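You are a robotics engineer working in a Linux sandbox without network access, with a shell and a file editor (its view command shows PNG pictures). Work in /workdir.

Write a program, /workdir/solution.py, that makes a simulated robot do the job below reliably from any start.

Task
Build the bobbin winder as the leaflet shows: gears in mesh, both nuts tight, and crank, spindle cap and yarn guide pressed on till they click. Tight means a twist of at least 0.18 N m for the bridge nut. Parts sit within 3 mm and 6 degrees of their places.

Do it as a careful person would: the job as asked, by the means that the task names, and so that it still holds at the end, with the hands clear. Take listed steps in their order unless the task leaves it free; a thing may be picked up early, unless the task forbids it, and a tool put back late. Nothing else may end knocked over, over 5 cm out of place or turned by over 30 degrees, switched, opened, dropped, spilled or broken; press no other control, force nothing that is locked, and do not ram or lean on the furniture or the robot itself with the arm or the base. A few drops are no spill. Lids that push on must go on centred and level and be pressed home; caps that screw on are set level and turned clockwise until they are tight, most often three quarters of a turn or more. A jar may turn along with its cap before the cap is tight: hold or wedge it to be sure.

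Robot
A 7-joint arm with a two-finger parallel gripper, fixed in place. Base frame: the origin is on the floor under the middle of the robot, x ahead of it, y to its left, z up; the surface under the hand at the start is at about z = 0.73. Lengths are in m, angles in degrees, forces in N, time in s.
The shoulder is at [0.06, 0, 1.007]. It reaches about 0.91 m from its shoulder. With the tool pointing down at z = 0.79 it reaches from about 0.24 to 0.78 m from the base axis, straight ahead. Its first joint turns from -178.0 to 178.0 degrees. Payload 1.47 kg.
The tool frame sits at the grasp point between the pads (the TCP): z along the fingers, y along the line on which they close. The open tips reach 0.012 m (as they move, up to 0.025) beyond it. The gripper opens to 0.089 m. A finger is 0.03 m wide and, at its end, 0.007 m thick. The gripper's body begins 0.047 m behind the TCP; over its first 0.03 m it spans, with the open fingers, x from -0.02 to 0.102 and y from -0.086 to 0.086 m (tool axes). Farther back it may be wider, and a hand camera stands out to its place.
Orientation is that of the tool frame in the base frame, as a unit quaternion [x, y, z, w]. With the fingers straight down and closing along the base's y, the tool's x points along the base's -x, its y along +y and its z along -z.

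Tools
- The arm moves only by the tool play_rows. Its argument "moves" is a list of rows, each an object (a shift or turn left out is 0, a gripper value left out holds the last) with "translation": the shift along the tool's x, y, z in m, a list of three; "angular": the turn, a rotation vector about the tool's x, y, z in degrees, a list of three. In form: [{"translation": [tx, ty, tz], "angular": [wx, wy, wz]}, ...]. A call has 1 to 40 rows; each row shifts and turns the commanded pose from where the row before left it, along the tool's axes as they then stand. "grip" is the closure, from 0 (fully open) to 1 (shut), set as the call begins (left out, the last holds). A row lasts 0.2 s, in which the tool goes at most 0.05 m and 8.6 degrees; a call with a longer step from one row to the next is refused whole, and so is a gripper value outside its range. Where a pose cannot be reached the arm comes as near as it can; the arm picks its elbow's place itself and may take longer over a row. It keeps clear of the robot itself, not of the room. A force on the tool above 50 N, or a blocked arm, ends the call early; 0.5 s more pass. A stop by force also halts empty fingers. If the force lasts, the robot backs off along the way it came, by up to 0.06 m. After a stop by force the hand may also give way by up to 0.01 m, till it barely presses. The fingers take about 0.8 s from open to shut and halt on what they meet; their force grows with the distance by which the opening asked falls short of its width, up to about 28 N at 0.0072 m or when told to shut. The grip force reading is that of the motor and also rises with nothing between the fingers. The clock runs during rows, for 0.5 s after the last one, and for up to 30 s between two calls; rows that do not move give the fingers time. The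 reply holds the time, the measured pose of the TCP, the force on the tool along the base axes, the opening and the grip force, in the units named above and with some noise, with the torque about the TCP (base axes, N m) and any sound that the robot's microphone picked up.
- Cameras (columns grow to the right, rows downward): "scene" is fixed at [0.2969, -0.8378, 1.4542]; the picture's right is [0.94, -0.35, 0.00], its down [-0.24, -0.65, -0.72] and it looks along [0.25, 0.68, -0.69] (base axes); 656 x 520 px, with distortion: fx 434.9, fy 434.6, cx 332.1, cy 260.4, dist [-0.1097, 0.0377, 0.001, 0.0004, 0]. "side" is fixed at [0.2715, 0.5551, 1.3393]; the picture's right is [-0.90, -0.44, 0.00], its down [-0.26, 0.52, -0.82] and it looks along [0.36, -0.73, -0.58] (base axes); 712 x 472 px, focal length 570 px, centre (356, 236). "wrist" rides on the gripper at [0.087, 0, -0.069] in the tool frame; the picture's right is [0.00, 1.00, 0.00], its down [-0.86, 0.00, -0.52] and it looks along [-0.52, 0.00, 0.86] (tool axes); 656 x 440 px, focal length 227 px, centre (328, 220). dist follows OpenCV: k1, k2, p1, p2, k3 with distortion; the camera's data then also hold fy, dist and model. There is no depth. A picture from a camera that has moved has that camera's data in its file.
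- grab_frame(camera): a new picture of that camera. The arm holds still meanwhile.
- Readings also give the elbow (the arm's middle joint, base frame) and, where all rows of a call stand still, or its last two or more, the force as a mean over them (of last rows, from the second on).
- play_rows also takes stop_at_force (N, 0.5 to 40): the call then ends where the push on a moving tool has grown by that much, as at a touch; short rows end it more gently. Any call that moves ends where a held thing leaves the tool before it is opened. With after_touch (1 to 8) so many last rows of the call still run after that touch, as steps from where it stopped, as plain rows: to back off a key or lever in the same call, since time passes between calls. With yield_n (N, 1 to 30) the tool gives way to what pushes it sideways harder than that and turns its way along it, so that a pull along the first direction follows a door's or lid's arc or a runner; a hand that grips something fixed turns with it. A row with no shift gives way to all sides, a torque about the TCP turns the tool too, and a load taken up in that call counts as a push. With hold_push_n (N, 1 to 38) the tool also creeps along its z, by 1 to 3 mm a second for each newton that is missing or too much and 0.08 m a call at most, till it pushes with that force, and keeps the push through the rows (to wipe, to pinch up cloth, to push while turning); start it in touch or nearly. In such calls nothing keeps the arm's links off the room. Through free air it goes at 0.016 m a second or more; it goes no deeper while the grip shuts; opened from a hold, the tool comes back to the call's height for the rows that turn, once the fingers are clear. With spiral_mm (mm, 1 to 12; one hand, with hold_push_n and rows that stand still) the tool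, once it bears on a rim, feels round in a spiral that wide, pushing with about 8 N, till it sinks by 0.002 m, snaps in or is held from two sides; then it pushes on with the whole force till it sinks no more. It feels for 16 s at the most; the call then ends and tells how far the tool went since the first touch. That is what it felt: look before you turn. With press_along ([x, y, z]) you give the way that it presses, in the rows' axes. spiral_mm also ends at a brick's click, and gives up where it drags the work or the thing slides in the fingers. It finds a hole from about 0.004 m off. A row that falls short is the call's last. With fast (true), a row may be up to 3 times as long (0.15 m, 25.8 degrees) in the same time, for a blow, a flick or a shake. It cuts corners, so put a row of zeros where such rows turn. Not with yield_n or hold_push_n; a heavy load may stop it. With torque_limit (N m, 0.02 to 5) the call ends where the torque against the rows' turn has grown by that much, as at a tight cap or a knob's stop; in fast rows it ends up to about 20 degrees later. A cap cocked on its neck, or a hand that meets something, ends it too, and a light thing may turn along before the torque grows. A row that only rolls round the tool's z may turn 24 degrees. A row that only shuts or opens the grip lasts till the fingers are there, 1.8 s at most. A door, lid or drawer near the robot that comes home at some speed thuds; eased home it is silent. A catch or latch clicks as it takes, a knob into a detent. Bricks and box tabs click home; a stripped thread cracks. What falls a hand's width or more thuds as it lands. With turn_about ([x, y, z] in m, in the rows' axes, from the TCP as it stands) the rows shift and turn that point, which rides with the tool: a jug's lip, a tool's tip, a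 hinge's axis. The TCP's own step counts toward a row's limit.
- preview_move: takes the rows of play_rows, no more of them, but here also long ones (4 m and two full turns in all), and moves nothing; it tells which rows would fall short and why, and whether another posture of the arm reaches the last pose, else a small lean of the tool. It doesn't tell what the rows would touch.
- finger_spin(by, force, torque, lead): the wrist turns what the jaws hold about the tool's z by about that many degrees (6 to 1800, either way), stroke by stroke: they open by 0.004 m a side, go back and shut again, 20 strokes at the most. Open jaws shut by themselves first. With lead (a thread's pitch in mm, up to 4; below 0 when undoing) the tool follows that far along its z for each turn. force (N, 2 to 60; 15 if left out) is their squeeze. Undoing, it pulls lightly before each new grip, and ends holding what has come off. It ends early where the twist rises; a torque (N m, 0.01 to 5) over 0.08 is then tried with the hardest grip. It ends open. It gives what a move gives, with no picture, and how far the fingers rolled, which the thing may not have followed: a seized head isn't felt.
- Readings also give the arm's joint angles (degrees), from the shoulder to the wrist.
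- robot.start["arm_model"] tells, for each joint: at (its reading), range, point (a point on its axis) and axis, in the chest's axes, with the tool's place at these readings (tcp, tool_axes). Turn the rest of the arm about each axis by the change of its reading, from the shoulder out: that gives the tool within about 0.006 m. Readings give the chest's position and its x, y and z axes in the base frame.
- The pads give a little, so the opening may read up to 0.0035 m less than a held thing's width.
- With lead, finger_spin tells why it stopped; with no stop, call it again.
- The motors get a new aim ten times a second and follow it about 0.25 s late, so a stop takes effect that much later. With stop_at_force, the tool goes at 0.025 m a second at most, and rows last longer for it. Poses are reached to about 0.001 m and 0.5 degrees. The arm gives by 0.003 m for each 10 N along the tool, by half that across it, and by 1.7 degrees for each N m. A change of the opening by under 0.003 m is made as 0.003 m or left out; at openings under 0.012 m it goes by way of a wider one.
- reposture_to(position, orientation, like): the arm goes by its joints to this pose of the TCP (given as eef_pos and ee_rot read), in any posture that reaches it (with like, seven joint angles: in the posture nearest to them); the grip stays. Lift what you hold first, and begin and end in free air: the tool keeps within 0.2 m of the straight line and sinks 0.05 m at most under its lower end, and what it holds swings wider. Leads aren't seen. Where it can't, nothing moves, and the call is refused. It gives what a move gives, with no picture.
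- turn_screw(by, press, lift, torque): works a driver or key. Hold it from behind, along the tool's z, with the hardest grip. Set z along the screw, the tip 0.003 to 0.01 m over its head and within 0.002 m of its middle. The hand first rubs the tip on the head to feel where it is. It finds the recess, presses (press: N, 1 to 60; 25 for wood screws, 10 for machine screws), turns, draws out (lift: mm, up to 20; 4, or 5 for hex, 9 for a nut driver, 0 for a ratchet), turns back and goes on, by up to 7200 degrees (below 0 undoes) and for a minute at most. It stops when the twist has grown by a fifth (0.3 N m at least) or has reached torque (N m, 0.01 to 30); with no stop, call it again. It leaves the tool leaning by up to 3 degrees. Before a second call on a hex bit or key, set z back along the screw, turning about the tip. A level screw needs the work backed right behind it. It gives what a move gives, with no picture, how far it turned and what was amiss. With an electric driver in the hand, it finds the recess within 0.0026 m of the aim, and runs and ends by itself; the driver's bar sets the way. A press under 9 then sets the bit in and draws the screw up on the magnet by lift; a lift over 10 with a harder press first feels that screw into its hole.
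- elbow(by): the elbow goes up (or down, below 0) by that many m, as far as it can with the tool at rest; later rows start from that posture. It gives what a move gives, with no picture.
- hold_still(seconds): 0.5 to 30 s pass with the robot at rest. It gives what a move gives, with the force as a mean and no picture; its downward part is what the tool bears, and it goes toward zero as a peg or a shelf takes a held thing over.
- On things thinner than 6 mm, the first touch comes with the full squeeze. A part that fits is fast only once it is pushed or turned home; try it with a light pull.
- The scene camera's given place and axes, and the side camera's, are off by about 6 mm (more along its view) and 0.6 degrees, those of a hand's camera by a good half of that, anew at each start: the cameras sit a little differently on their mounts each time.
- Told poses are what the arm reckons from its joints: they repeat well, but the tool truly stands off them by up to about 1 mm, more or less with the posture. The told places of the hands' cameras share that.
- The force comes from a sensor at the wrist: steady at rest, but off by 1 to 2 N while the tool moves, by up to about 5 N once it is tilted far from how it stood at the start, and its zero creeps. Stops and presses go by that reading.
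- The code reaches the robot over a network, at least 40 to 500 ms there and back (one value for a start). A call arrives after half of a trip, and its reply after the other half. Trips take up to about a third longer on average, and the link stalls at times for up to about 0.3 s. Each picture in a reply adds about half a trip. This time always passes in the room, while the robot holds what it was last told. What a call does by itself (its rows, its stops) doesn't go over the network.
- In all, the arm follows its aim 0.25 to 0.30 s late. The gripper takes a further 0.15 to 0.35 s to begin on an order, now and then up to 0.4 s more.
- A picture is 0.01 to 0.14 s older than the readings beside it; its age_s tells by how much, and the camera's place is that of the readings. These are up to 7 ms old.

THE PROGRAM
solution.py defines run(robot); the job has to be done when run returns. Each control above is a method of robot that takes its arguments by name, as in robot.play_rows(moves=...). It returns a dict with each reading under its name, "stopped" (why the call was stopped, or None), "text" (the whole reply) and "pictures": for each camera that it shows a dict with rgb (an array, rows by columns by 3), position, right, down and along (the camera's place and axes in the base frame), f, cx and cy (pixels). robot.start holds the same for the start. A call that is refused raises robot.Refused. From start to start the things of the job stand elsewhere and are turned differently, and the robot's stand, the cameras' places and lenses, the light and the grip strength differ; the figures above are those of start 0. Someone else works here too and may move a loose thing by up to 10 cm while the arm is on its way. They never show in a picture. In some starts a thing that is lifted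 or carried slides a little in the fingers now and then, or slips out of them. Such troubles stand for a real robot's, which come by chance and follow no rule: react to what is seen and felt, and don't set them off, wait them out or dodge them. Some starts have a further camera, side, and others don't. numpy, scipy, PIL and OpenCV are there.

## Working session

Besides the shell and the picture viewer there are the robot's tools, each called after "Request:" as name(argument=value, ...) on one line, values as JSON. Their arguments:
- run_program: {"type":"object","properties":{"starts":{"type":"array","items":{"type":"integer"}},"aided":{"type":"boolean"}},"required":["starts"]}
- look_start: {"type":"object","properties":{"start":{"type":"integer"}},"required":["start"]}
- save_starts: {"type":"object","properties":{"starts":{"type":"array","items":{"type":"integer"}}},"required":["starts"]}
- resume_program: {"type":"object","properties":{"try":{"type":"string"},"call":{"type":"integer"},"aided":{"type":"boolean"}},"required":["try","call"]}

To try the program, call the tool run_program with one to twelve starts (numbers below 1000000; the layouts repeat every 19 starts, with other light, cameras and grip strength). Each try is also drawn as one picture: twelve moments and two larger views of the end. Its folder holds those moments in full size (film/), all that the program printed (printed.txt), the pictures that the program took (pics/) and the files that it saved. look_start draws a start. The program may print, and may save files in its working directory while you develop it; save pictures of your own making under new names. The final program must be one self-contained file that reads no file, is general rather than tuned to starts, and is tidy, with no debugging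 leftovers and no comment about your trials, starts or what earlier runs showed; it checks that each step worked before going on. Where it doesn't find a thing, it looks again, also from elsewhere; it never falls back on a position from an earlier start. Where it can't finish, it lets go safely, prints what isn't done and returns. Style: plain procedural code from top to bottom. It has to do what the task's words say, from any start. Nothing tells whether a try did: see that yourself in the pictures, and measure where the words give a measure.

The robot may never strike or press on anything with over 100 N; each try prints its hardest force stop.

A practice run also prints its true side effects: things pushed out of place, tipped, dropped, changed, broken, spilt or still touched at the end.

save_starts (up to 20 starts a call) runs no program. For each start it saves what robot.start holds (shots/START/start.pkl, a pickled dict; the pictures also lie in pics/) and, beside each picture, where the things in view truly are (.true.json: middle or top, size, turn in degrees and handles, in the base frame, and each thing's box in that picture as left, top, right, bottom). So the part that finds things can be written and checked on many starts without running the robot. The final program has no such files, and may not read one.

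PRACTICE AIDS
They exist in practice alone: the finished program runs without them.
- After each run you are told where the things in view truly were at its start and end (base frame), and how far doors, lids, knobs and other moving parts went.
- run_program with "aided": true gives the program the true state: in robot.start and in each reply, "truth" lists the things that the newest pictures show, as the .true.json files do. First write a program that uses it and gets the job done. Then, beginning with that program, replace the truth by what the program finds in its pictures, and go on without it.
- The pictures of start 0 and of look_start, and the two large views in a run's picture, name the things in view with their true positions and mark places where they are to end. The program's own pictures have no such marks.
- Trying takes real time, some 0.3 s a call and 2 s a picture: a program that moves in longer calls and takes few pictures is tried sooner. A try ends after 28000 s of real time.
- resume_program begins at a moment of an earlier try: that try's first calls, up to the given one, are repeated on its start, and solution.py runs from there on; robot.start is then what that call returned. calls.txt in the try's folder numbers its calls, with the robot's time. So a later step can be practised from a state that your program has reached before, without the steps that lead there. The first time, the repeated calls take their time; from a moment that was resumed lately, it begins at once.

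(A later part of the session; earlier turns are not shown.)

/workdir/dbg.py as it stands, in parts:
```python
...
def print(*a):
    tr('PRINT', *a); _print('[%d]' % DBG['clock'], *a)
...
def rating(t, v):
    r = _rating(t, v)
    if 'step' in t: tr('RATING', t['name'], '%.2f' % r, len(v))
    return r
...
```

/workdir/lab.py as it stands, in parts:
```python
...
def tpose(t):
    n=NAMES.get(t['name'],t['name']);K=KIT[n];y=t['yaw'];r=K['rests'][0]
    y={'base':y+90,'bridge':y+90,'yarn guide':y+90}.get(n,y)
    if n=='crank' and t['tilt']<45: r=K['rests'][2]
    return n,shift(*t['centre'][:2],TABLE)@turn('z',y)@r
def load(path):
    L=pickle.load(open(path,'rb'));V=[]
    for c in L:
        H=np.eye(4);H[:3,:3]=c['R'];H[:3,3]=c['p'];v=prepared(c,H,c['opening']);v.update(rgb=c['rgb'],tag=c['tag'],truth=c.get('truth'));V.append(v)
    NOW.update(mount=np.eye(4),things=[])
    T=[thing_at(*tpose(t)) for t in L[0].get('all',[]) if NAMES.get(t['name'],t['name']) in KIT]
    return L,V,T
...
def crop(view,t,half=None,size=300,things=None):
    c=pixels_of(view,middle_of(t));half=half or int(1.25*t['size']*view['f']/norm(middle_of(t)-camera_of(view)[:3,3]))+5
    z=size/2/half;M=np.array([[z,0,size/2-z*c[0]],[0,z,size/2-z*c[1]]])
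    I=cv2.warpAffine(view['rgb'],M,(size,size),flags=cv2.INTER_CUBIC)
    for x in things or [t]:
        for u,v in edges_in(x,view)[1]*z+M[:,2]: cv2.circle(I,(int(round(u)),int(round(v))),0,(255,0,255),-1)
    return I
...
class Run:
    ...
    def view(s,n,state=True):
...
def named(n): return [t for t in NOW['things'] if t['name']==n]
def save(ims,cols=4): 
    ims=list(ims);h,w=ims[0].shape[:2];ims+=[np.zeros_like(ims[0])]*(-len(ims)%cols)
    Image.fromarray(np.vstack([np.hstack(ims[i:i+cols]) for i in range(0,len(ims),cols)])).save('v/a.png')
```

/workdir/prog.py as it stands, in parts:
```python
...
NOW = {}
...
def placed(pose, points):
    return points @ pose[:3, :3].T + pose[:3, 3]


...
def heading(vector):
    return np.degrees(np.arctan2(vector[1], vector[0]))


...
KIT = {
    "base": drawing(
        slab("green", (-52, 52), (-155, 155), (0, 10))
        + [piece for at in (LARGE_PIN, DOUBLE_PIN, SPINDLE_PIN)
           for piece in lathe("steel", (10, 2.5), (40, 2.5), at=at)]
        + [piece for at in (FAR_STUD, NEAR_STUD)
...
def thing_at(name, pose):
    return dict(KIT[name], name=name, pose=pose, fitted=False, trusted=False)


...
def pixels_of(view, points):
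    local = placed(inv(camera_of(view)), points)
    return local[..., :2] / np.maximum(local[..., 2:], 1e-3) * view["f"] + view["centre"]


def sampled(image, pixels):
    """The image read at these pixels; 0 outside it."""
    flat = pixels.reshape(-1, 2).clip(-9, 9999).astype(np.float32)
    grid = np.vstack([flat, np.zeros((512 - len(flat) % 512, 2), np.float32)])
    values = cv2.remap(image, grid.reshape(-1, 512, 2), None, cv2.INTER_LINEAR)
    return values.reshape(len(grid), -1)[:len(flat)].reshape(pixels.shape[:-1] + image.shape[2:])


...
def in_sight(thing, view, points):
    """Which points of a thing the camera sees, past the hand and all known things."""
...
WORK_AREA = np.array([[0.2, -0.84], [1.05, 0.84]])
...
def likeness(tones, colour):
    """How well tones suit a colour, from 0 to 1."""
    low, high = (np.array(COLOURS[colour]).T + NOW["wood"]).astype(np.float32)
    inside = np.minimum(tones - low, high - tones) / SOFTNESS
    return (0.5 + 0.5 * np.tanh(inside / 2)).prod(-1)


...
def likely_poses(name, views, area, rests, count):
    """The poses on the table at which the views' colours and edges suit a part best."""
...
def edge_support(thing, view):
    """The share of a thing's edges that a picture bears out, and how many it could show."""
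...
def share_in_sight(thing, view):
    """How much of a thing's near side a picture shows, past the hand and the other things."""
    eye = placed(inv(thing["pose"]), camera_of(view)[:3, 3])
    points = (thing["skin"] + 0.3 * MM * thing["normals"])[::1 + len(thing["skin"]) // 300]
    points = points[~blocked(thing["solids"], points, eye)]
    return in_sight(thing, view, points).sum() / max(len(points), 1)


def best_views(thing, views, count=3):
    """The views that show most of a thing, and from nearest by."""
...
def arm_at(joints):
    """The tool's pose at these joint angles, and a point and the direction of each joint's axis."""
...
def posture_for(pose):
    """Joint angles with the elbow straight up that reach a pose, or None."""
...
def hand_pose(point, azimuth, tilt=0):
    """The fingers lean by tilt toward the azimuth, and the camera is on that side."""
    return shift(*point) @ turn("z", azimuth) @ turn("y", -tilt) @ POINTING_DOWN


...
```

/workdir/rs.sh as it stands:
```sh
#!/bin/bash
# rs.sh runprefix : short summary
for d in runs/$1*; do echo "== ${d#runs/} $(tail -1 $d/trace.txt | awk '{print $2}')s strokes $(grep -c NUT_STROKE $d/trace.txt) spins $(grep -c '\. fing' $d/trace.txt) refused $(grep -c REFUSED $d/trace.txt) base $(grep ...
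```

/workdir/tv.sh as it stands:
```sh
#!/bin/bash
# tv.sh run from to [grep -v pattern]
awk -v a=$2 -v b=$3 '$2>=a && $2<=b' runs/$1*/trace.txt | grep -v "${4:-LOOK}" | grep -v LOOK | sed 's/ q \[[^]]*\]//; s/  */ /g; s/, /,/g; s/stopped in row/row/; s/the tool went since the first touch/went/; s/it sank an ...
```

```bash
cd /workdir && ./rs.sh 024_start36; grep -n "DO_STEP" runs/024_start36/trace.txt | sed 's/  */ /g' | head -20; W=220 ./tv.sh 024_start36 330 480 '\. ' | head -70
```

```text
== 024_start36 758.7s strokes 0 spins 0 refused 1 base 
 189 374.1  the bridge stands a little elsewhere.
 201 392.3  the fingers didn't get hold of the bridge.
 256 474.7  the fingers didn't get hold of the bridge.
 301 538.1  the bridge stands a little elsewhere.
 314 557.9  the fingers didn't get hold of the bridge.
 366 631.3  the bridge stands a little elsewhere.
 380 651.9  the fingers didn't get hold of the bridge.
 432 725.3  the bridge stands a little elsewhere.
 438 732.7  the bridge stands a little elsewhere.
 449 750.0  the fingers didn't get hold of the bridge.
 454 758.7  Not done: bridge, nut, nut, crank, drive collar, bobbin, spindle cap, tension disc, yarn guide, tension weight.
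2: 0 0.0 DO_STEP double gear
126: 80 166.4 DO_STEP -> True (611s)
127: 80 166.4 DO_STEP spindle gear
187: 118 239.0 DO_STEP -> True (81s)
188: 118 239.0 DO_STEP large gear
222: 138 271.3 DO_STEP -> True (38s)
223: 138 271.3 DO_STEP spacer
261: 162 319.9 DO_STEP -> True (89s)
262: 162 319.9 DO_STEP spacer
296: 184 365.2 DO_STEP -> True (78s)
297: 184 365.2 DO_STEP bridge
670: 452 755.2 DO_STEP -> False (352s)
 170 333.7 FEEL_WAY -> short 0.3 (2s)
 172 336.9 THREAD_ON 
 178 347.4 FEEL_WAY -> short 63.1 (3s)
 181 361.2 FEEL_WAY -> short 3.9 (4s)
 181 361.2 LET_GO 
 184 365.2 FOLLOW_BASE -> True 0.64 err [-0.1 0.2 -0.3] tilt 0 (0s)
 184 365.2 RATING spacer 0.44 1
 184 365.2 DO_STEP -> True (78s)
 184 365.2 DO_STEP bridge
 184 365.2 CHOOSE_PART -> (array([0.2281,0.3973,0.735 ]),'az 90 tilt 0',0.05,False) (0s)
 189 374.1 PRINT Beginning again: the bridge stands a little elsewhere.
 189 374.1 GET_CLEAR 
 191 378.0 CHOOSE_PART -> (array([0.2203,0.393 ,0.735 ]),'az 90 tilt 0',0.05,False) (0s)
 200 390.5 FEEL_WAY -> short 0.2 (2s)
 201 392.3 PRINT Beginning again: the fingers didn't get hold of the bridge.
 201 392.3 GET_CLEAR 
 205 398.6 TAKE_STOCK ['bridge']
 234 436.2 FOLLOW_BASE -> True 0.63 (0s)
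 234 436.2 IS_THERE -> crank True 0.60 err [-0.5 -0.9 0.1] tilt 90 (0s)
 234 436.2 IS_THERE -> yarn guide True 0.62 err [-0.1 0.8 0.5] tilt 89 (0s)
 234 436.2 IS_THERE -> tension disc True 0.71 err [-0.1 0.2 0.5] tilt 0 (0s)
 246 455.0 SEARCH -> bridge 0.42 [0.218 0.3781 0.735 ] (1s)
 246 455.0 TAKE_STOCK -> ([],[3.4,-2.3,-1.3,-0.1,0.2,-0.1]) (56s)
 246 455.0 CHOOSE_PART -> (array([0.218 ,0.3781,0.735 ]),'az 89 tilt 0',0.05,False) (56s)
 255 473.2 FEEL_WAY -> short -0.0 (2s)
 256 474.7 PRINT Beginning again: the fingers didn't get hold of the bridge.
 256 474.7 GET_CLEAR 
 259 479.6 TAKE_STOCK ['bridge']
```

```bash
cd /workdir && W=220 ./tv.sh 024_start36 0 100 '\. ' | head -30; cat > t9.py <<'EOF'
from lab import *
R=Run('024_start36');ns=sorted(R.byn);V=[R.view(n) for n in ns[:13]];R.view(ns[13])
B=named('bridge')[0]
T=[t for v in V for t in v['truth'] if t['name']=='bridge'][0];print(T)
tb=thing_at(*tpose(T))
ims=[]
for v in best_views(B,V,2): ims.append(crop(v,B,size=400))
NOW['things'].remove(B)
for v in best_views(tb,V,2): ims.append(crop(v,tb,size=400))
print(rating(B,best_views(B,V)),rating(tb,best_views(tb,V)))
save(ims,4)
EOF
python t9.py
```

```text
 0 0.0 LEARN_MOUNT -> None (0s)
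 0 0.0 DO_STEP double gear
 0 0.0 TAKE_STOCK ['base','leaflet','bridge','large gear','double gear','spindle gear','crank','yarn guide','bobbin','spacer','spacer','drive collar','tension disc','nut','nut','tension weight','spindle cap']
 28 36.6 SEARCH -> base 0.67 [0.5609 0.0142 0.7657] (20s)
 40 64.2 SEARCH -> leaflet 0.80 [0.8523 0.0105 0.8609] (53s)
 40 64.2 SEARCH -> bridge 0.38 [0.2228 0.4147 0.735 ] (29s)
 40 64.2 SEARCH -> large gear 0.63 [0.4142 0.1095 0.7685] (29s)
 40 64.2 SEARCH -> double gear 0.53 [0.6444 0.4133 0.7485] (17s)
 40 64.2 SEARCH -> spindle gear 0.59 [0.7474 0.3803 0.8005] (18s)
 40 64.2 SEARCH -> crank 0.59 [ 0.7261 -0.1962 0.7411] (20s)
 40 64.2 SEARCH -> yarn guide 0.57 [ 0.5763 -0.2746 0.7385] (13s)
 40 64.2 SEARCH -> bobbin 0.75 [ 0.4453 -0.0291 0.763 ] (12s)
 40 64.2 SEARCH -> spacer 0.76 [0.5865 0.3017 0.749 ] (12s)
 40 64.2 SEARCH -> spacer 0.72 [0.5115 0.2279 0.749 ] (9s)
 40 64.2 SEARCH -> drive collar 0.81 [ 0.4216 -0.1517 0.736 ] (9s)
 40 64.2 SEARCH -> tension disc 0.67 [ 0.3931 -0.2651 0.7345] (8s)
 40 64.2 SEARCH -> nut 0.68 [ 0.7068 -0.2625 0.736 ] (10s)
 40 64.2 SEARCH -> nut 0.68 [ 0.7899 -0.3302 0.736 ] (9s)
 40 64.2 SEARCH -> tension weight 0.68 [ 0.6511 -0.2804 0.739 ] (10s)
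 40 64.2 SEARCH -> spindle cap 0.70 [ 0.5989 -0.1962 0.739 ] (8s)
 40 64.2 TAKE_STOCK -> ([],[3.4,-2.3,-1.3,-0.1,0.2,-0.1]) (471s)
 40 64.2 CHOOSE_PART -> (array([0.6444,0.4133,0.7485]),'az -91 tilt -54',0.032,array([0.4076,0.33 ])) (42s)
{'name': 'bridge', 'centre': [0.668, 0.001, 0.735], 'size': [0.244, 0.036, 0.01], 'yaw': -94.0, 'tilt': 0, 'foot_top_z': [0.73, 0.74]}
0.3828452125203377 0.4477277614101237
```

View /workdir/v/a.png

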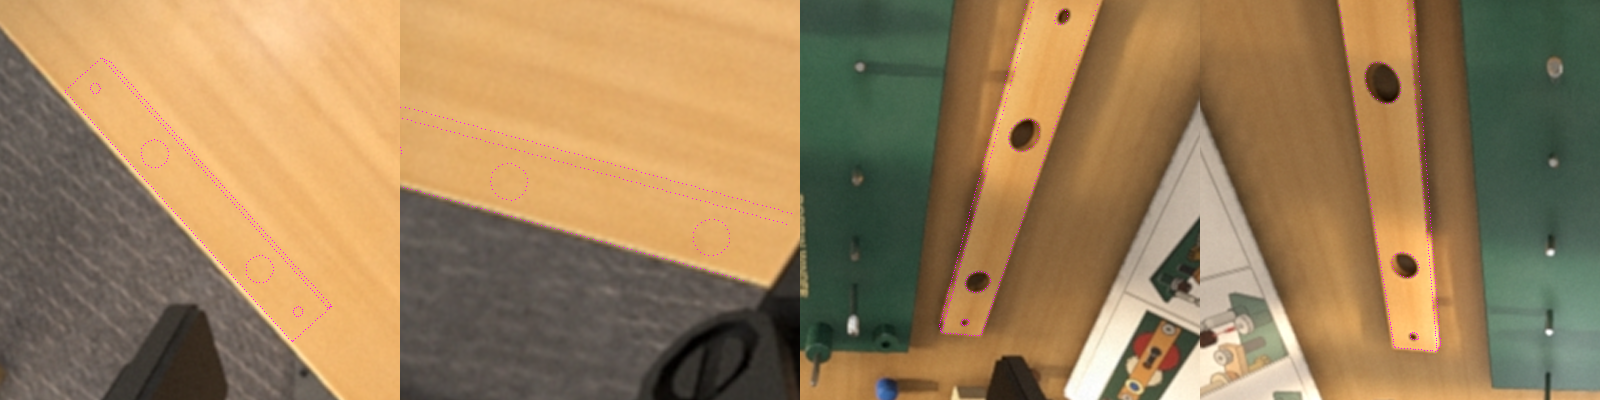

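```bash
cd /workdir && cat > t9.py <<'EOF'
from lab import *
R=Run('024_start36');ns=sorted(R.byn);V=[R.view(n) for n in ns[:13]];R.view(ns[13])
T=[t for v in V for t in v['truth'] if t['name']=='bridge'][0]
tb=thing_at(*tpose(T))
NOW['things']=[t for t in NOW['things'] if t['name'] in('base','leaflet')]
P=likely_poses('bridge',V,WORK_AREA,KIT['bridge']['rests'],60)
for k,p in enumerate(P):
    d=norm(p[:3,3]-tb['pose'][:3,3])
    if k<12 or d<.05: print(k,p[:2,3],round(heading(p[:,0])),round(d,3))
print(NOW['wood'])
for v in V:
    s=share_in_sight(tb,v)
    if s>.2:
        pts=placed(tb['pose'],tb['skin'][tb['normals'][:,2]>.9]);m=in_sight(tb,v,tb['skin'][tb['normals'][:,2]>.9]+[0,0,.0005])
        t=sampled(v['tones'],pixels_of(v,pts[m]))
        side=placed(tb['pose'],np.array([[x,y,0] for x in(-.028,.028) for y in np.linspace(-.12,.12,30)]));u=sampled(v['tones'],pixels_of(v,side));u=u[u[:,0]>0]
        print(v['n'],round(s,2),np.percentile(t-NOW['wood'],[10,50,90],axis=0).T.round(2).tolist(),np.median(u-NOW['wood'],0).round(2),round(likeness(t,'beech').mean(),2),round(rating(tb,[v]),2),edge_support(tb,v))
save([cv2.resize(v['rgb'],None,fx=.6,fy=.6) for v in V[:12]],4)
EOF
python t9.py
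```

```text
0 [0.221 0.306] -2 0.541
1 [0.221 0.303] 2 0.539
2 [0.572 0.36 ] 170 0.372
3 [0.623 0.327] 122 0.329
4 [0.221 0.336] 2 0.559
5 [0.221 0.408] 2 0.605
6 [0.221 0.447] 2 0.631
7 [0.221 0.411] -2 0.607
8 [0.545 0.336] 16 0.357
9 [0.221 0.381] 2 0.587
10 [0.575 0.198] -85 0.218
11 [0.482 0.198] 88 0.271
[ 4.9848  0.0781 -0.4655]
4 0.87 [[-0.02, 0.08, 0.28], [-0.1, -0.0, 0.01], [-0.07, -0.04, -0.01]] [-0.03  0.02 -0.02] 0.37 0.4 (np.float64(0.5080743556792653), 380)
7 1.0 [[-0.08, 0.06, 0.21], [-0.02, 0.0, 0.01], [-0.09, -0.06, -0.01]] [-0.42  0.03 -0.04] 0.45 0.51 (np.float64(0.6222059676544784), 424)
10 1.0 [[-0.12, 0.03, 0.21], [-0.03, -0.0, 0.01], [-0.08, -0.04, -0.01]] [-0.46  0.03 -0.02] 0.42 0.51 (np.float64(0.6714604704127917), 441)
13 0.73 [[-0.15, -0.06, 0.12], [-0.01, 0.01, 0.02], [-0.07, -0.04, -0.0]] [-0.22  0.03 -0.01] 0.25 0.35 (np.float64(0.5515372865387478), 325)
16 0.4 [[-0.09, -0.01, 0.08], [0.0, 0.01, 0.03], [-0.02, 0.03, 0.06]] [-0.39  0.04  0.09] 0.31 0.41 (np.float64(0.6138980864298162), 196)
19 0.78 [[0.08, 0.25, 0.32], [-0.02, 0.01, 0.03], [0.05, 0.12, 0.26]] [-0.27  0.03  0.17] 0.43 0.58 (np.float64(0.8377564627997003), 351)
22 1.0 [[-0.04, 0.13, 0.3], [-0.09, -0.0, 0.01], [-0.09, -0.05, 0.01]] [-0.29  0.03  0.05] 0.39 0.57 (np.float64(0.8099621211711074), 422)
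25 0.9 [[-0.22, 0.01, 0.23], [-0.07, 0.02, 0.04], [-0.16, -0.11, -0.07]] [-0.5   0.04 -0.03] 0.27 0.46 (np.float64(0.8162752468557876), 373)
28 0.46 [[-0.06, 0.19, 0.26], [-0.07, -0.01, 0.01], [-0.09, -0.06, -0.04]] [-0.32  0.02 -0.02] 0.38 0.46 (np.float64(0.5666323981686691), 223)
31 0.94 [[-0.1, 0.03, 0.26], [-0.04, 0.0, 0.01], [-0.08, -0.05, -0.0]] [-0.4   0.03  0.03] 0.4 0.49 (np.float64(0.6293793720455698), 380)
34 0.78 [[-0.15, 0.0, 0.24], [-0.03, -0.0, 0.01], [-0.1, -0.06, -0.01]] [-0.4   0.03  0.  ] 0.36 0.45 (np.float64(0.5653361698339051), 307)
37 1.0 [[-0.14, 0.02, 0.19], [-0.03, -0.0, 0.01], [-0.09, -0.06, -0.02]] [-0.48  0.03 -0.03] 0.38 0.45 (np.float64(0.5627511162204867), 422)
40 1.0 [[-0.18, -0.04, 0.15], [-0.03, -0.0, 0.01], [-0.1, -0.06, -0.02]] [-0.55  0.03  0.01] 0.3 0.41 (np.float64(0.5659135293845456), 423)
```

View /workdir/v/a.png

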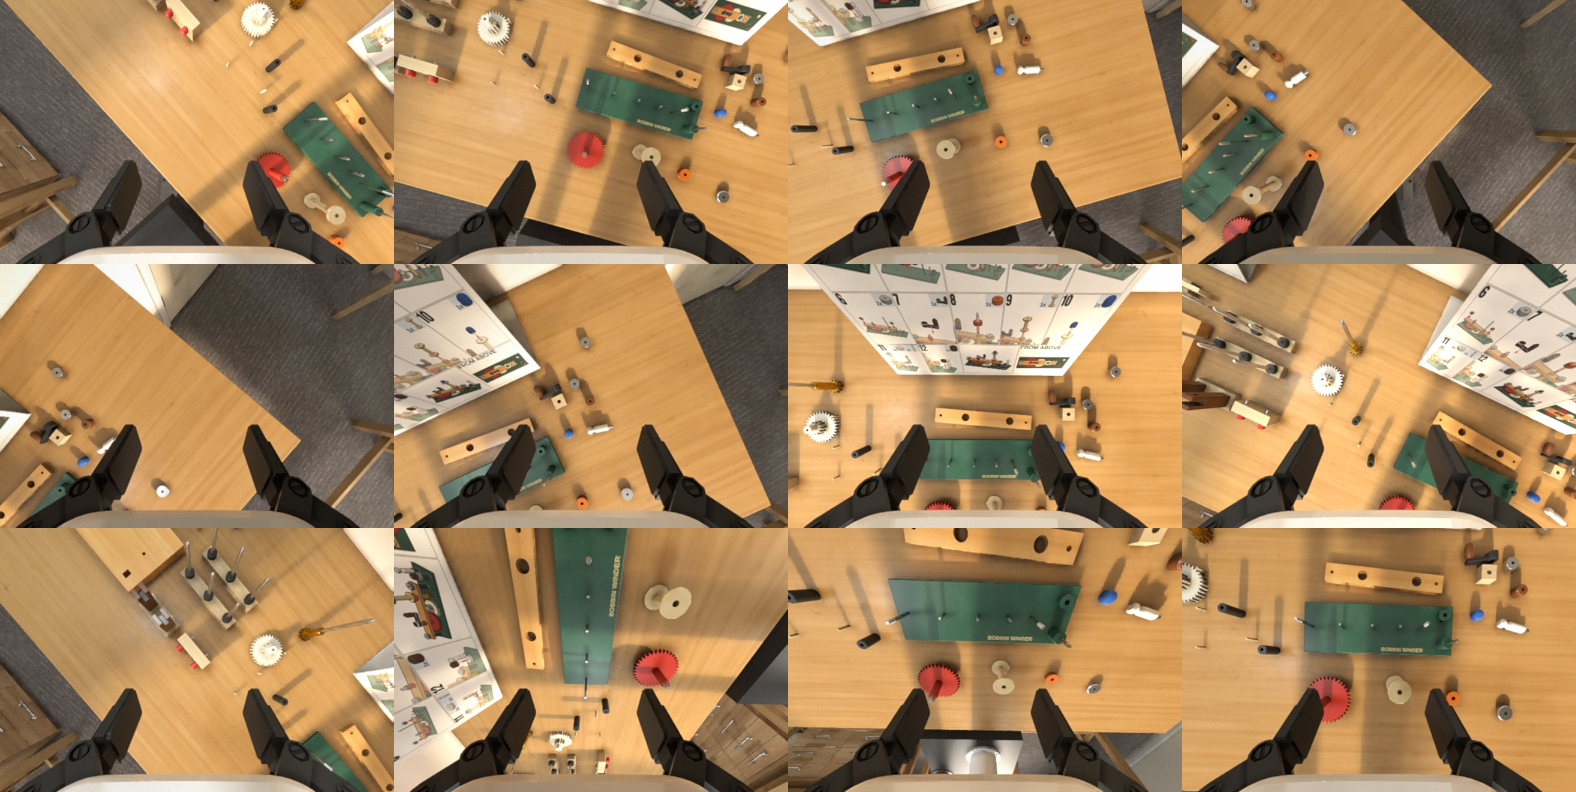

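```bash
cd /workdir && cat mover.py | head -30; python mover.py 024_ 2>&1 | tail -20; python mover.py 019_ 2>&1 | tail; ./rs.sh 024_start25; cat > t10.py <<'EOF'
from lab import *
R=Run('024_start25');A=NOW['arm']
print(A['range'],A['at']);
p,pts,ax=arm_at(np.zeros(7));print(p,pts,ax)
for tilt in (0,15,25,35,45,55,60,65,70,75,80,90):
    for z in (0.745,0.765):
        r=0.5;last=None
        while True:
            j=posture_for(hand_pose([0.06+r,0,z],0,tilt))
            if j is None and r>0.7: break
            if j is not None: last=(round(r,3),j.round())
            r+=0.005
        print(tilt,z,last,end='  ')
    print()
EOF
python t10.py
```

```text
import pickle,sys,glob,numpy as np
for d in sorted(glob.glob('runs/'+sys.argv[1]+'*')):
    L=pickle.load(open(d+'/log.pkl','rb'));last={};held=set();prev=None
    for v in L['views']:
        for t in v['truth']:
            c=np.array(t['centre']);k=t['name']
            if k in('spacer','bridge nut'):
                ks=[x for x in last if x.startswith(k)]
                same=[x for x in ks if np.linalg.norm(last[x][0]-c)<.003]
                k=same[0] if same else k+str(len(ks))
                if not same and len(ks)>=2 and c[2]<.752 and not v['held']: print(d[5:],'new place',k,c,'n',v['n'],'hand',v['hand'][:3,3].round(2))
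            if k in last and np.linalg.norm(c-last[k][0])>.008 and c[2]<last[k][0][2]+.003 and last[k][0][2]<.81 and not v['held'] and np.linalg.norm(last[k][2][:2]-last[k][0][:2])>=0 and not last[k][3]:
                print(d[5:],k,last[k][0],'->',c,'calls',last[k][1],v['n'],'hand',last[k][2].round(2),v['hand'][:3,3].round(2))
            last[k]=(c,v['n'],v['hand'][:3,3],bool(v['held']))
024_start25 double gear [0.707 0.549 0.748] -> [0.768 0.561 0.748] calls 44 47 hand [0.62 0.53 0.84] [0.67 0.54 0.8 ]
024_start25 spool spindle [0.613 0.64  0.786] -> [0.683 0.64  0.786] calls 44 47 hand [0.62 0.53 0.84] [0.67 0.54 0.8 ]
024_start25 spool spindle [0.683 0.64  0.786] -> [0.613 0.64  0.786] calls 47 82 hand [0.67 0.54 0.8 ] [0.63 0.48 0.94]
024_start25 spool spindle [0.613 0.64  0.786] -> [0.683 0.64  0.786] calls 82 115 hand [0.63 0.48 0.94] [0.69 0.5  0.94]
Traceback (most recent call last):
  File "/workdir/mover.py", line 3, in <module>
    L=pickle.load(open(d+'/log.pkl','rb'));last={};held=set();prev=None
                  ~~~~^^^^^^^^^^^^^^^^^^^
FileNotFoundError: [Errno 2] No such file or directory: 'runs/024_start26/log.pkl'
019_start22 locking pin [0.496 0.557 0.758] -> [0.496 0.503 0.758] calls 87 127 hand [0.39 0.54 0.98] [0.42 0.39 0.94]
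019_start22 spool spindle [0.613 0.54  0.786] -> [0.683 0.54  0.786] calls 84 200 hand [0.58 0.35 0.98] [0.68 0.33 0.86]
019_start22 new place spacer5 [0.368 0.471 0.749] n 221 hand [0.37 0.47 0.87]
019_start22 new place bridge nut2 [ 0.564 -0.266  0.736] n 271 hand [ 0.52 -0.23  0.79]
019_start23 spool spindle [0.613 0.34  0.786] -> [0.683 0.34  0.786] calls 25 44 hand [0.63 0.27 0.98] [0.66 0.06 0.87]
019_start23 spool spindle [0.683 0.34  0.786] -> [0.613 0.34  0.786] calls 163 166 hand [0.68 0.1  0.98] [0.58 0.35 0.98]
019_start23 new place bridge nut6 [ 0.41  -0.27   0.736] n 340 hand [ 0.41 -0.27  0.85]
019_start24 spool spindle [0.613 0.64  0.786] -> [0.683 0.64  0.786] calls 44 47 hand [0.62 0.4  0.83] [0.66 0.37 0.8 ]
019_start24 new place spacer5 [0.409 0.43  0.749] n 175 hand [0.41 0.43 0.87]
019_start24 new place bridge nut5 [ 0.524 -0.242  0.736] n 312 hand [0.27 0.32 0.98]
== 024_start25 664.4s strokes 0 spins 0 refused 0 base 
 47 103.7  something is no longer where it was.
 82 150.6  the double gear can't be reached.
 115 211.8  the double gear can't be reached.
 147 274.1  the double gear can't be reached.
 179 334.3  the double gear can't be reached.
 211 394.7  the double gear can't be reached.
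 243 453.2  the double gear can't be reached.
 275 514.5  the double gear can't be reached.
 307 576.0  the double gear can't be reached.
 339 636.9  the double gear can't be reached.
 344 664.4  Not done: double gear, spindle gear, large gear, spacer, spacer, bridge, nut, nut, crank, drive collar, bobbin, spindle cap, tension disc, yarn guide, tension weight.
[[-175.  175.]
 [-116.  118.]
 [-175.  175.]
 [  -3.  181.]
 [-175.  175.]
 [ -95.  178.]
 [-175.  175.]] [-46.34 -26.37   1.4  134.99   0.66  71.39 134.7 ]
[[-1.      0.0004  0.     -0.041 ]
 [-0.0004 -1.      0.0001  0.    ]
 [ 0.      0.0001  1.      1.8894]
 [ 0.      0.      0.      1.    ]] [[ 0.06    0.      1.0071]
 [ 0.06    0.      1.0071]
 [ 0.0599  0.      1.3001]
 [ 0.1125 -0.      1.3001]
 [ 0.0349  0.      1.6426]
 [ 0.0349  0.      1.6426]
 [-0.041  -0.      1.7396]] [[ 0.      0.      1.    ]
 [-0.0004  1.      0.    ]
 [-0.0001 -0.      1.    ]
 [-0.0004  1.     -0.    ]
 [ 0.      0.      1.    ]
 [-0.0004  1.     -0.0001]
 [ 0.      0.0001  1.    ]]
0 0.745 (0.72, array([-0., 74.,  0., 37., -0., 70., -0.]))  0 0.765 (0.72, array([-0., 72.,  0., 37., -0., 71., -0.]))  
15 0.745 (0.78, array([-0., 76.,  0., 37., -0., 52.,  0.]))  15 0.765 (0.78, array([-0., 74.,  0., 38., -0., 53.,  0.]))  
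25 0.745 (0.815, array([-0., 80.,  0., 35., -0., 41.,  0.]))  25 0.765 (0.815, array([-0., 77.,  0., 37., -0., 41.,  0.]))  
35 0.745 (0.84, array([-0., 82.,  0., 37., -0., 27.,  0.]))  35 0.765 (0.845, array([-0., 82.,  0., 32., -0., 30.,  0.]))  
45 0.745 (0.86, array([-0., 88.,  0., 31., -0., 16.,  0.]))  45 0.765 (0.86, array([-0., 83.,  0., 38., -0., 14.,  0.]))  
55 0.745 (0.865, array([-0., 90.,  0., 34., -0.,  1.,  0.]))  55 0.765 (0.87, array([-0., 88.,  0., 36., -0.,  2.,  0.]))  
60 0.745 (0.865, array([-0., 93.,  0., 33.,  0., -6., -0.]))  60 0.765 (0.87, array([-0., 90.,  0., 35.,  0., -5., -0.]))  
65 0.745 (0.86, array([ -0.,  94.,   0.,  35.,   0., -14.,  -0.]))  65 0.765 (0.865, array([ -0.,  90.,   0.,  38.,   0., -13.,  -0.]))  
70 0.745 (0.855, array([ -0.,  98.,   0.,  32.,   0., -20.,  -0.]))  70 0.765 (0.86, array([ -0.,  93.,   0.,  37.,   0., -20.,  -0.]))  
75 0.745 (0.845, array([ -0.,  99.,   0.,  33.,   0., -27.,  -0.]))  75 0.765 (0.85, array([ -0.,  95.,   0.,  38.,   0., -28.,  -0.]))  
80 0.745 (0.83, array([ -0., 100.,   0.,  36.,   0., -36.,  -0.]))  80 0.765 (0.84, array([ -0.,  98.,   0.,  36.,   0., -34.,  -0.]))  
90 0.745 (0.795, array([ -0., 104.,   0.,  37.,   0., -51.,  -0.]))  90 0.765 (0.81, array([ -0., 104.,   0.,  32.,   0., -46.,  -0.]))  
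```

```bash
cd /workdir && sed -i 's/^for d in sorted(glob.glob(.runs\/.+sys.argv\[1\]+.\*.)):/for d in [d for d in sorted(glob.glob("runs\/"+sys.argv[1]+"*")) if glob.glob(d+"\/log.pkl")]:/' mover.py && (python mover.py 018; python mover.py 019_; python mover.py 024_) 2>&1 | grep -v "spool spindle\|locking pin" | cut -c1-150; grep -c "no longer\|elsewhere" runs/024*/printed.txt; cat > t11.py <<'EOF'
import json,glob,numpy as np
names=['bridge','large gear','double gear','spindle gear','crank','yarn guide','wooden bobbin','spacer','drive collar','tension disc','bridge nut','tension weight','spindle cap']
allr=[]
for s in range(19):
    T={}
    for f in glob.glob(f'shots/{s}/**/*.true.json',recursive=True):
        J=json.load(open(f));J=J if isinstance(J,list) else J.get('things',J)
        for t in J:
            if t['name'] in names: T[(t['name'],tuple(np.round(t.get('centre',t.get('middle',t.get('top'))),2)))]=t
    r=sorted([(round(float(np.hypot(k[1][0]-.06,k[1][1])),2),k[0][:9]) for k in T])[::-1];allr+=[x[0] for x in r]
    print(s,len(T),r[:4],r[-1])
allr=np.array(allr);rng=np.random.default_rng(0)
for lim in(.86,.88,.9):
    d=rng.uniform(.04,.1,(200,1))*np.cos(rng.uniform(0,6.28,(200,1)));print(lim,((allr+d)>lim).mean())
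EOF
python t11.py
```

```text
018_start19 double gear [0.657 0.035 0.748] -> [0.597 0.06  0.748] calls 43 47 hand [0.66 0.04 0.87] [0.66 0.04 0.82]
019_start20 new place bridge nut6 [ 0.468 -0.191  0.736] n 364 hand [ 0.47 -0.19  0.85]
019_start21 crank [ 0.447 -0.013  0.741] -> [0.396 0.017 0.741] calls 534 537 hand [ 0.44 -0.04  0.85] [ 0.44 -0.04  0.79]
019_start22 new place spacer5 [0.368 0.471 0.749] n 221 hand [0.37 0.47 0.87]
019_start22 new place bridge nut2 [ 0.564 -0.266  0.736] n 271 hand [ 0.52 -0.23  0.79]
019_start23 new place bridge nut6 [ 0.41  -0.27   0.736] n 340 hand [ 0.41 -0.27  0.85]
019_start24 new place spacer5 [0.409 0.43  0.749] n 175 hand [0.41 0.43 0.87]
019_start24 new place bridge nut5 [ 0.524 -0.242  0.736] n 312 hand [0.27 0.32 0.98]
024_start25 double gear [0.707 0.549 0.748] -> [0.768 0.561 0.748] calls 44 47 hand [0.62 0.53 0.84] [0.67 0.54 0.8 ]
024_start27 new place spacer4 [0.407 0.331 0.749] n 150 hand [0.41 0.33 0.87]
024_start27 crank [ 0.683 -0.442  0.741] -> [ 0.453 -0.203  0.741] calls 444 460 hand [ 0.67 -0.43  0.79] [ 0.5  -0.23  0.83]
024_start27 spindle cap [ 0.615 -0.464  0.739] -> [ 0.487 -0.39   0.739] calls 556 569 hand [ 0.61 -0.46  0.79] [ 0.49 -0.39  0.85]
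024_start27 tension disc [ 0.751 -0.342  0.734] -> [ 0.468 -0.251  0.734] calls 604 620 hand [ 0.74 -0.34  0.79] [ 0.47 -0.25  0.85]
024_start27 yarn guide [ 0.591 -0.315  0.738] -> [ 0.53  -0.282  0.738] calls 642 655 hand [ 0.59 -0.32  0.79] [ 0.57 -0.21  0.81]
024_start28 spindle gear [0.831 0.373 0.8  ] -> [0.369 0.471 0.8  ] calls 66 80 hand [0.8  0.36 0.88] [0.37 0.47 0.94]
024_start28 yarn guide [ 0.537 -0.311  0.738] -> [ 0.432 -0.241  0.738] calls 619 633 hand [ 0.54 -0.31  0.79] [ 0.47 -0.18  0.82]
024_start29 crank [ 0.608 -0.475  0.741] -> [ 0.328 -0.499  0.741] calls 486 500 hand [ 0.58 -0.46  0.79] [ 0.29 -0.54  0.83]
024_start29 crank [ 0.347 -0.481  0.75 ] -> [ 0.568 -0.226  0.75 ] calls 522 537 hand [ 0.33 -0.49  0.79] [0.36 0.24 0.98]
024_start29 crank [ 0.568 -0.226  0.75 ] -> [ 0.478 -0.273  0.75 ] calls 580 595 hand [ 0.57 -0.24  0.79] [ 0.47 -0.29  0.85]
024_start29 wooden bobbin [ 0.749 -0.339  0.763] -> [ 0.447 -0.211  0.763] calls 654 668 hand [ 0.73 -0.33  0.84] [ 0.45 -0.21  0.9 ]
024_start30 large gear [0.761 0.424 0.768] -> [0.407 0.431 0.768] calls 93 107 hand [0.74 0.41 0.82] [0.41 0.43 0.89]
024_start30 new place spacer4 [0.408 0.431 0.749] n 173 hand [0.41 0.43 0.87]
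024_start30 crank [0.428 0.096 0.741] -> [0.387 0.359 0.741] calls 475 490 hand [0.42 0.1  0.79] [0.43 0.4  0.83]
024_start30 spindle cap [ 0.828 -0.217  0.739] -> [ 0.567 -0.23   0.739] calls 593 607 hand [ 0.8  -0.22  0.79] [ 0.57 -0.23  0.85]
024_start32 spindle gear [0.741 0.21  0.8  ] -> [0.409 0.27  0.8  ] calls 68 83 hand [0.73 0.21 0.88] [0.41 0.27 0.94]
024_start32 bridge [0.371 0.333 0.735] -> [0.35  0.17  0.735] calls 230 245 hand [0.37 0.33 0.79] [0.35 0.17 0.85]
024_start32 crank [ 0.54  -0.374  0.741] -> [ 0.459 -0.343  0.741] calls 578 591 hand [ 0.56 -0.39  0.79] [ 0.42 -0.27  0.81]
024_start32 tension disc [ 0.822 -0.305  0.734] -> [ 0.794 -0.23   0.734] calls 717 719 hand [ 0.77 -0.29  0.83] [ 0.8  -0.3   0.79]
024_start32 tension disc [ 0.794 -0.23   0.734] -> [ 0.565 -0.271  0.734] calls 759 773 hand [ 0.77 -0.26  0.78] [ 0.57 -0.27  0.85]
024_start34 double gear [0.781 0.401 0.748] -> [0.486 0.371 0.748] calls 46 60 hand [0.76 0.37 0.8 ] [0.49 0.37 0.87]
024_start34 new place bridge nut5 [ 0.428 -0.411  0.736] n 295 hand [ 0.43 -0.41  0.85]
024_start34 wooden bobbin [ 0.739 -0.328  0.763] -> [ 0.506 -0.35   0.763] calls 550 563 hand [ 0.73 -0.32  0.84] [ 0.51 -0.35  0.9 ]
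024_start34 yarn guide [0.696 0.02  0.738] -> [ 0.451 -0.213  0.738] calls 645 660 hand [0.7  0.01 0.79] [ 0.39 -0.27  0.81]
024_start35 crank [ 0.396 -0.153  0.741] -> [ 0.395 -0.289  0.741] calls 497 512 hand [ 0.4  -0.15  0.79] [ 0.44 -0.33  0.83]
024_start35 wooden bobbin [ 0.782 -0.445  0.763] -> [ 0.468 -0.411  0.763] calls 590 605 hand [ 0.76 -0.42  0.83] [ 0.47 -0.41  0.9 ]
024_start35 wooden bobbin [ 0.388 -0.309  0.763] -> [ 0.336 -0.329  0.763] calls 661 664 hand [ 0.39 -0.31  0.89] [ 0.39 -0.31  0.84]
024_start35 tension disc [ 0.759 -0.262  0.734] -> [ 0.466 -0.41   0.734] calls 769 784 hand [ 0.76 -0.26  0.79] [ 0.47 -0.41  0.85]
024_start35 yarn guide [ 0.427 -0.454  0.738] -> [ 0.414 -0.425  0.738] calls 966 981 hand [ 0.43 -0.45  0.79] [ 0.48 -0.37  0.81]
024_start36 double gear [0.644 0.413 0.748] -> [0.407 0.33  0.748] calls 46 63 hand [0.64 0.37 0.8 ] [0.41 0.33 0.87]
024_start36 spindle gear [0.748 0.38  0.8  ] -> [0.409 0.331 0.8  ] calls 87 101 hand [0.73 0.37 0.88] [0.41 0.33 0.94]
runs/024_start25/printed.txt:1
runs/024_start26/printed.txt:0
runs/024_start27/printed.txt:0
runs/024_start28/printed.txt:0
runs/024_start29/printed.txt:0
runs/024_start30/printed.txt:0
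runs/024_start31/printed.txt:0
runs/024_start32/printed.txt:1
runs/024_start33/printed.txt:0
runs/024_start34/printed.txt:0
runs/024_start35/printed.txt:3
runs/024_start36/printed.txt:5
0 15 [(0.83, 'spindle g'), (0.77, 'yarn guid'), (0.71, 'wooden bo'), (0.69, 'spacer')] (0.41, 'bridge nu')
1 15 [(0.83, 'bridge nu'), (0.8, 'wooden bo'), (0.71, 'spacer'), (0.7, 'tension d')] (0.4, 'spindle g')
2 15 [(0.82, 'drive col'), (0.77, 'wooden bo'), (0.71, 'tension w'), (0.64, 'bridge nu')] (0.31, 'large gea')
3 15 [(0.85, 'yarn guid'), (0.73, 'tension d'), (0.73, 'spacer'), (0.66, 'spacer')] (0.32, 'crank')
4 15 [(0.86, 'bridge nu'), (0.84, 'tension d'), (0.82, 'wooden bo'), (0.73, 'yarn guid')] (0.29, 'large gea')
5 15 [(0.8, 'spacer'), (0.73, 'crank'), (0.72, 'double ge'), (0.69, 'spacer')] (0.34, 'yarn guid')
6 15 [(0.85, 'double ge'), (0.73, 'bridge nu'), (0.7, 'spacer'), (0.69, 'yarn guid')] (0.37, 'bridge nu')
7 15 [(0.87, 'spindle g'), (0.78, 'tension w'), (0.68, 'spacer'), (0.67, 'double ge')] (0.36, 'spindle c')
8 15 [(0.77, 'tension d'), (0.76, 'crank'), (0.75, 'spacer'), (0.72, 'spindle c')] (0.33, 'double ge')
9 15 [(0.85, 'spindle g'), (0.73, 'crank'), (0.71, 'tension d'), (0.7, 'large gea')] (0.33, 'double ge')
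10 15 [(0.77, 'wooden bo'), (0.73, 'crank'), (0.7, 'double ge'), (0.7, 'bridge')] (0.45, 'drive col')
11 15 [(0.82, 'large gea'), (0.8, 'spindle c'), (0.78, 'spacer'), (0.7, 'spacer')] (0.37, 'bridge nu')
12 15 [(0.84, 'wooden bo'), (0.77, 'large gea'), (0.73, 'crank'), (0.71, 'yarn guid')] (0.46, 'bridge nu')
13 15 [(0.82, 'tension d'), (0.71, 'spindle g'), (0.7, 'spacer'), (0.69, 'bridge nu')] (0.32, 'yarn guid')
14 15 [(0.8, 'crank'), (0.72, 'tension w'), (0.69, 'spacer'), (0.68, 'wooden bo')] (0.38, 'spindle c')
15 15 [(0.82, 'double ge'), (0.8, 'bridge nu'), (0.76, 'wooden bo'), (0.7, 'spacer')] (0.37, 'tension d')
16 15 [(0.84, 'wooden bo'), (0.75, 'tension d'), (0.7, 'spacer'), (0.68, 'yarn guid')] (0.37, 'crank')
17 15 [(0.8, 'bridge nu'), (0.79, 'spindle g'), (0.71, 'double ge'), (0.7, 'crank')] (0.37, 'large gea')
18 15 [(0.8, 'drive col'), (0.74, 'large gea'), (0.67, 'tension d'), (0.66, 'spacer')] (0.33, 'double ge')
0.86 0.025982456140350878
0.88 0.014087719298245614
0.9 0.00812280701754386
```

```bash
cd /workdir && ./rs.sh 024_start35; ./rs.sh 024_start32;  ./rs.sh 024_start29; grep -n "DO_STEP [a-z]" runs/024_start35/trace.txt | sed 's/  */ /g' | tail -7
```

```text
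== 024_start35 1824.6s strokes 48 spins 4 refused 3 base 
 44 98.7  something is no longer where it was.
 620 1190.0  the bobbin doesn't go home.
 664 1255.7  something is no longer where it was.
 703 1308.2  One view is left out: the arm refused a move (it found no way there; nothing moved).
 831 1518.8  the yarn guide doesn't go home.
 837 1528.9  While getting clear: something lies where the yarn guide was to be set down.
 843 1538.1  While getting clear: something lies where the yarn guide was to be set down.
 849 1547.1  While getting clear: something lies where the yarn guide was to be set down.
 905 1614.8  the yarn guide isn't in sight.
 916 1638.3  something is no longer where it was.
1035 1824.6  The bobbin winder is built.
== 024_start32 1835.0s strokes 45 spins 3 refused 0 base  [-0.3 -1.9 0. ] [0.3 1.7 0. ] [1.8 0.4 0. ] [-2. -0.1 0. ] [ 1.3 -0.2 0. ] [-1.6 0.2 0. ] [-0.6 -1. 0. ] [-0.9 0.8 0. ] [2.1 0.2 0. ]
 186 399.4  the bridge doesn't go home.
 275 578.7  the nut slipped out of the fingers.
 719 1581.0  something is no longer where it was.
 843 1835.0  The bobbin winder is built.
== 024_start29 1717.9s strokes 46 spins 3 refused 0 base  [1. 0.2 0. ] [-1.2 -0.2 0. ] [2. 0.5 0. ] [-1.6 -0.9 0. ] [-1.8 -0. 0. ]
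 261 603.6  the fingers didn't get hold of the nut.
 529 1161.1  the crank slipped out of the fingers.
 797 1717.9  The bobbin winder is built.
723: 491 932.8 DO_STEP crank
830: 558 1046.0 DO_STEP drive collar
872: 583 1098.5 DO_STEP bobbin
1081: 728 1353.1 DO_STEP spindle cap
1136: 763 1406.9 DO_STEP tension disc
1194: 800 1472.4 DO_STEP yarn guide
1479:1010 1784.2 DO_STEP tension weight
```

```bash
cd /workdir && W=190 ./tv.sh 024_start35 1098 1200 'IS_THERE' | grep -v "repo 0" | head -75
```

```text
 582 1098.5 . play 7 p [0.5633,-0.0287,0.9008] F [-0.3,0.0,0.2] Tz 0.0 o 0.038 g 0.2 
 583 1098.5 FOLLOW_BASE -> True 0.63 err [ 0.8 1.2 -0.3] tilt 0 (0s)
 583 1098.5 RATING drive collar 0.73 1
 583 1098.5 IS_SEATED -> drive collar True err [0.9 1.7 0. ] tilt 0 (0s)
 583 1098.5 DO_STEP -> True (115s)
 583 1098.5 DO_STEP bobbin
 583 1098.5 CHOOSE_PART -> (array([ 0.7831,-0.4444,0.763 ]),'az -44 tilt 44',0.054,array([ 0.4669,-0.41 ])) (28s)
 584 1126.5 . play 2 p [0.5623,-0.029,0.9452] F [-0.4,-0.2,-0.1] Tz 0.01 o 0.038 g 0.2 
 585 1128.0 . play 1 grip=0.39 p [0.5628,-0.029,0.946] F [0.0,-0.3,0.1] Tz 0.0 o 0.0541 g 0.2 
 587 1131.5 . play 4 p [0.7294,-0.3903,0.8659] F [0.6,-0.2,-0.9] Tz -0.03 o 0.0541 g 0.1 
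 589 1133.6 . play 6 p [0.7565,-0.4176,0.8273] F [0.3,0.2,-0.6] Tz -0.04 o 0.0541 g 0.1 
 591 1135.1 . play 3 p [0.7561,-0.4167,0.8274] F [0.4,0.0,-0.8] Tz -0.04 o 0.0541 g 0.0 
 592 1136.4 . play 3 p [0.7557,-0.418,0.8268] F [0.6,-0.4,-0.7] Tz -0.02 o 0.0541 g 0.1 
 593 1139.3 . play 11 stop_a=4 p [0.7728,-0.4341,0.8029] F [0.6,-0.2,-0.8] Tz -0.03 o 0.0541 g 0.1 
 593 1139.3 FEEL_WAY -> short 1.0 (2s)
 594 1141.3 . play 1 grip=1.0 p [0.773,-0.4341,0.803] F [0.0,-0.2,-0.8] Tz 0.01 o 0.0396 g 28.3 
 595 1142.8 . play 4 p [0.7736,-0.4341,0.8325] F [0.2,0.0,-1.0] Tz -0.02 o 0.0396 g 8.3 
 595 1142.8 SET_DOWN 
 597 1146.7 . play 3 p [0.4585,-0.401,0.8275] F [0.5,-0.1,-1.0] Tz -0.03 o 0.0396 g 28.1 
 598 1150.4 . play 16 stop_a=3 p [0.4589,-0.4012,0.8029] F [0.5,-0.3,0.4] Tz 0.0 o 0.0396 g 28.0 row 15: touch
 598 1150.4 FEEL_WAY -> short 2.9 (4s)
 598 1150.4 LET_GO 
 599 1151.6 . play 1 grip=0.46 p [0.4589,-0.4012,0.8028] F [0.5,-0.5,0.0] Tz 0.0 o 0.0483 g 0.1 
 600 1153.7 . play 7 p [0.4287,-0.3708,0.8452] F [0.8,-0.5,-0.8] Tz -0.02 o 0.0483 g 0.0 
 600 1153.7 CHOOSE_PART -> (array([ 0.4672,-0.4105,0.763 ]),'az -45 tilt 0',0.054,False) (0s)
 601 1155.0 . play 2 p [0.4287,-0.3711,0.8952] F [0.5,0.0,-0.6] Tz -0.04 o 0.0483 g 0.0 
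 602 1156.3 . play 1 grip=0.39 p [0.4285,-0.3713,0.8953] F [0.4,-0.3,-0.7] Tz -0.01 o 0.0545 g 0.1 
 604 1160.0 . play 3 p [0.4673,-0.411,0.8955] F [0.2,0.0,0.2] Tz 0.0 o 0.0545 g 0.0 
 606 1162.1 . play 6 p [0.4678,-0.4101,0.8399] F [0.1,-0.2,-0.3] Tz 0.0 o 0.0545 g 0.0 
 607 1163.4 . play 3 p [0.468,-0.411,0.8409] F [0.1,0.2,0.0] Tz 0.0 o 0.0545 g 0.0 
 609 1164.9 . play 3 p [0.4691,-0.4107,0.8411] F [0.1,-0.2,-0.1] Tz 0.01 o 0.0545 g 0.0 
 610 1166.2 . play 3 p [0.4691,-0.4108,0.84] F [-0.2,-0.3,-0.1] Tz 0.01 o 0.0545 g 0.1 
 611 1169.1 . play 11 stop_a=4 p [0.4683,-0.4108,0.8057] F [0.0,0.2,0.0] Tz 0.0 o 0.0545 g 0.1 
 611 1169.1 FEEL_WAY -> short 0.2 (2s)
 612 1171.1 . play 1 grip=1.0 p [0.4683,-0.4108,0.8057] F [0.0,0.2,-0.1] Tz 0.0 o 0.0396 g 27.7 
 613 1172.6 . play 4 p [0.4685,-0.4105,0.8364] F [-0.3,-0.2,-0.4] Tz 0.0 o 0.0396 g 27.2 
 613 1172.6 THREAD_ON 
 614 1175.0 . play 4 p [0.4686,-0.4112,0.9757] F [0.1,-0.1,-0.3] Tz 0.0 o 0.0396 g 27.4 
 616 1178.9 . play 3 p [0.5646,-0.03,0.9771] F [-0.2,-0.2,-0.1] Tz 0.01 o 0.0396 g 27.4 
 618 1180.6 . play 4 p [0.5636,-0.0291,0.9614] F [-0.1,-0.4,0.0] Tz 0.01 o 0.0396 g 27.6 
 619 1181.9 . play 3 p [0.5635,-0.0291,0.9623] F [0.0,-0.2,-0.3] Tz 0.0 o 0.0396 g 27.1 
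 620 1190.0 . play 37 stop_a=4 p [0.5636,-0.0299,0.8746] F [-0.1,-0.2,0.0] Tz 0.01 o 0.0396 g 27.4 
 620 1190.0 FEEL_WAY -> short -1.1 (25s)
 620 1190.0 PRINT Beginning again: the bobbin doesn't go home.
 620 1190.0 GET_CLEAR 
 621 1191.5 . play 4 p [0.5636,-0.0299,0.8746] F [0.0,0.0,0.0] Tz 0.01 o 0.0396 g 27.5 
 622 1196.5 . play 22 stop_a=15 p [0.5635,-0.0297,0.9725] F [0.0,-0.4,0.0] Tz 0.0 o 0.0396 g 27.0 
 622 1196.5 FEEL_WAY -> short -0.7 (9s)
 622 1196.5 SET_DOWN 
 623 1197.6 . play 1 p [0.5632,-0.0297,0.9919] F [0.2,0.2,-0.4] Tz 0.01 o 0.0396 g 27.1 
```

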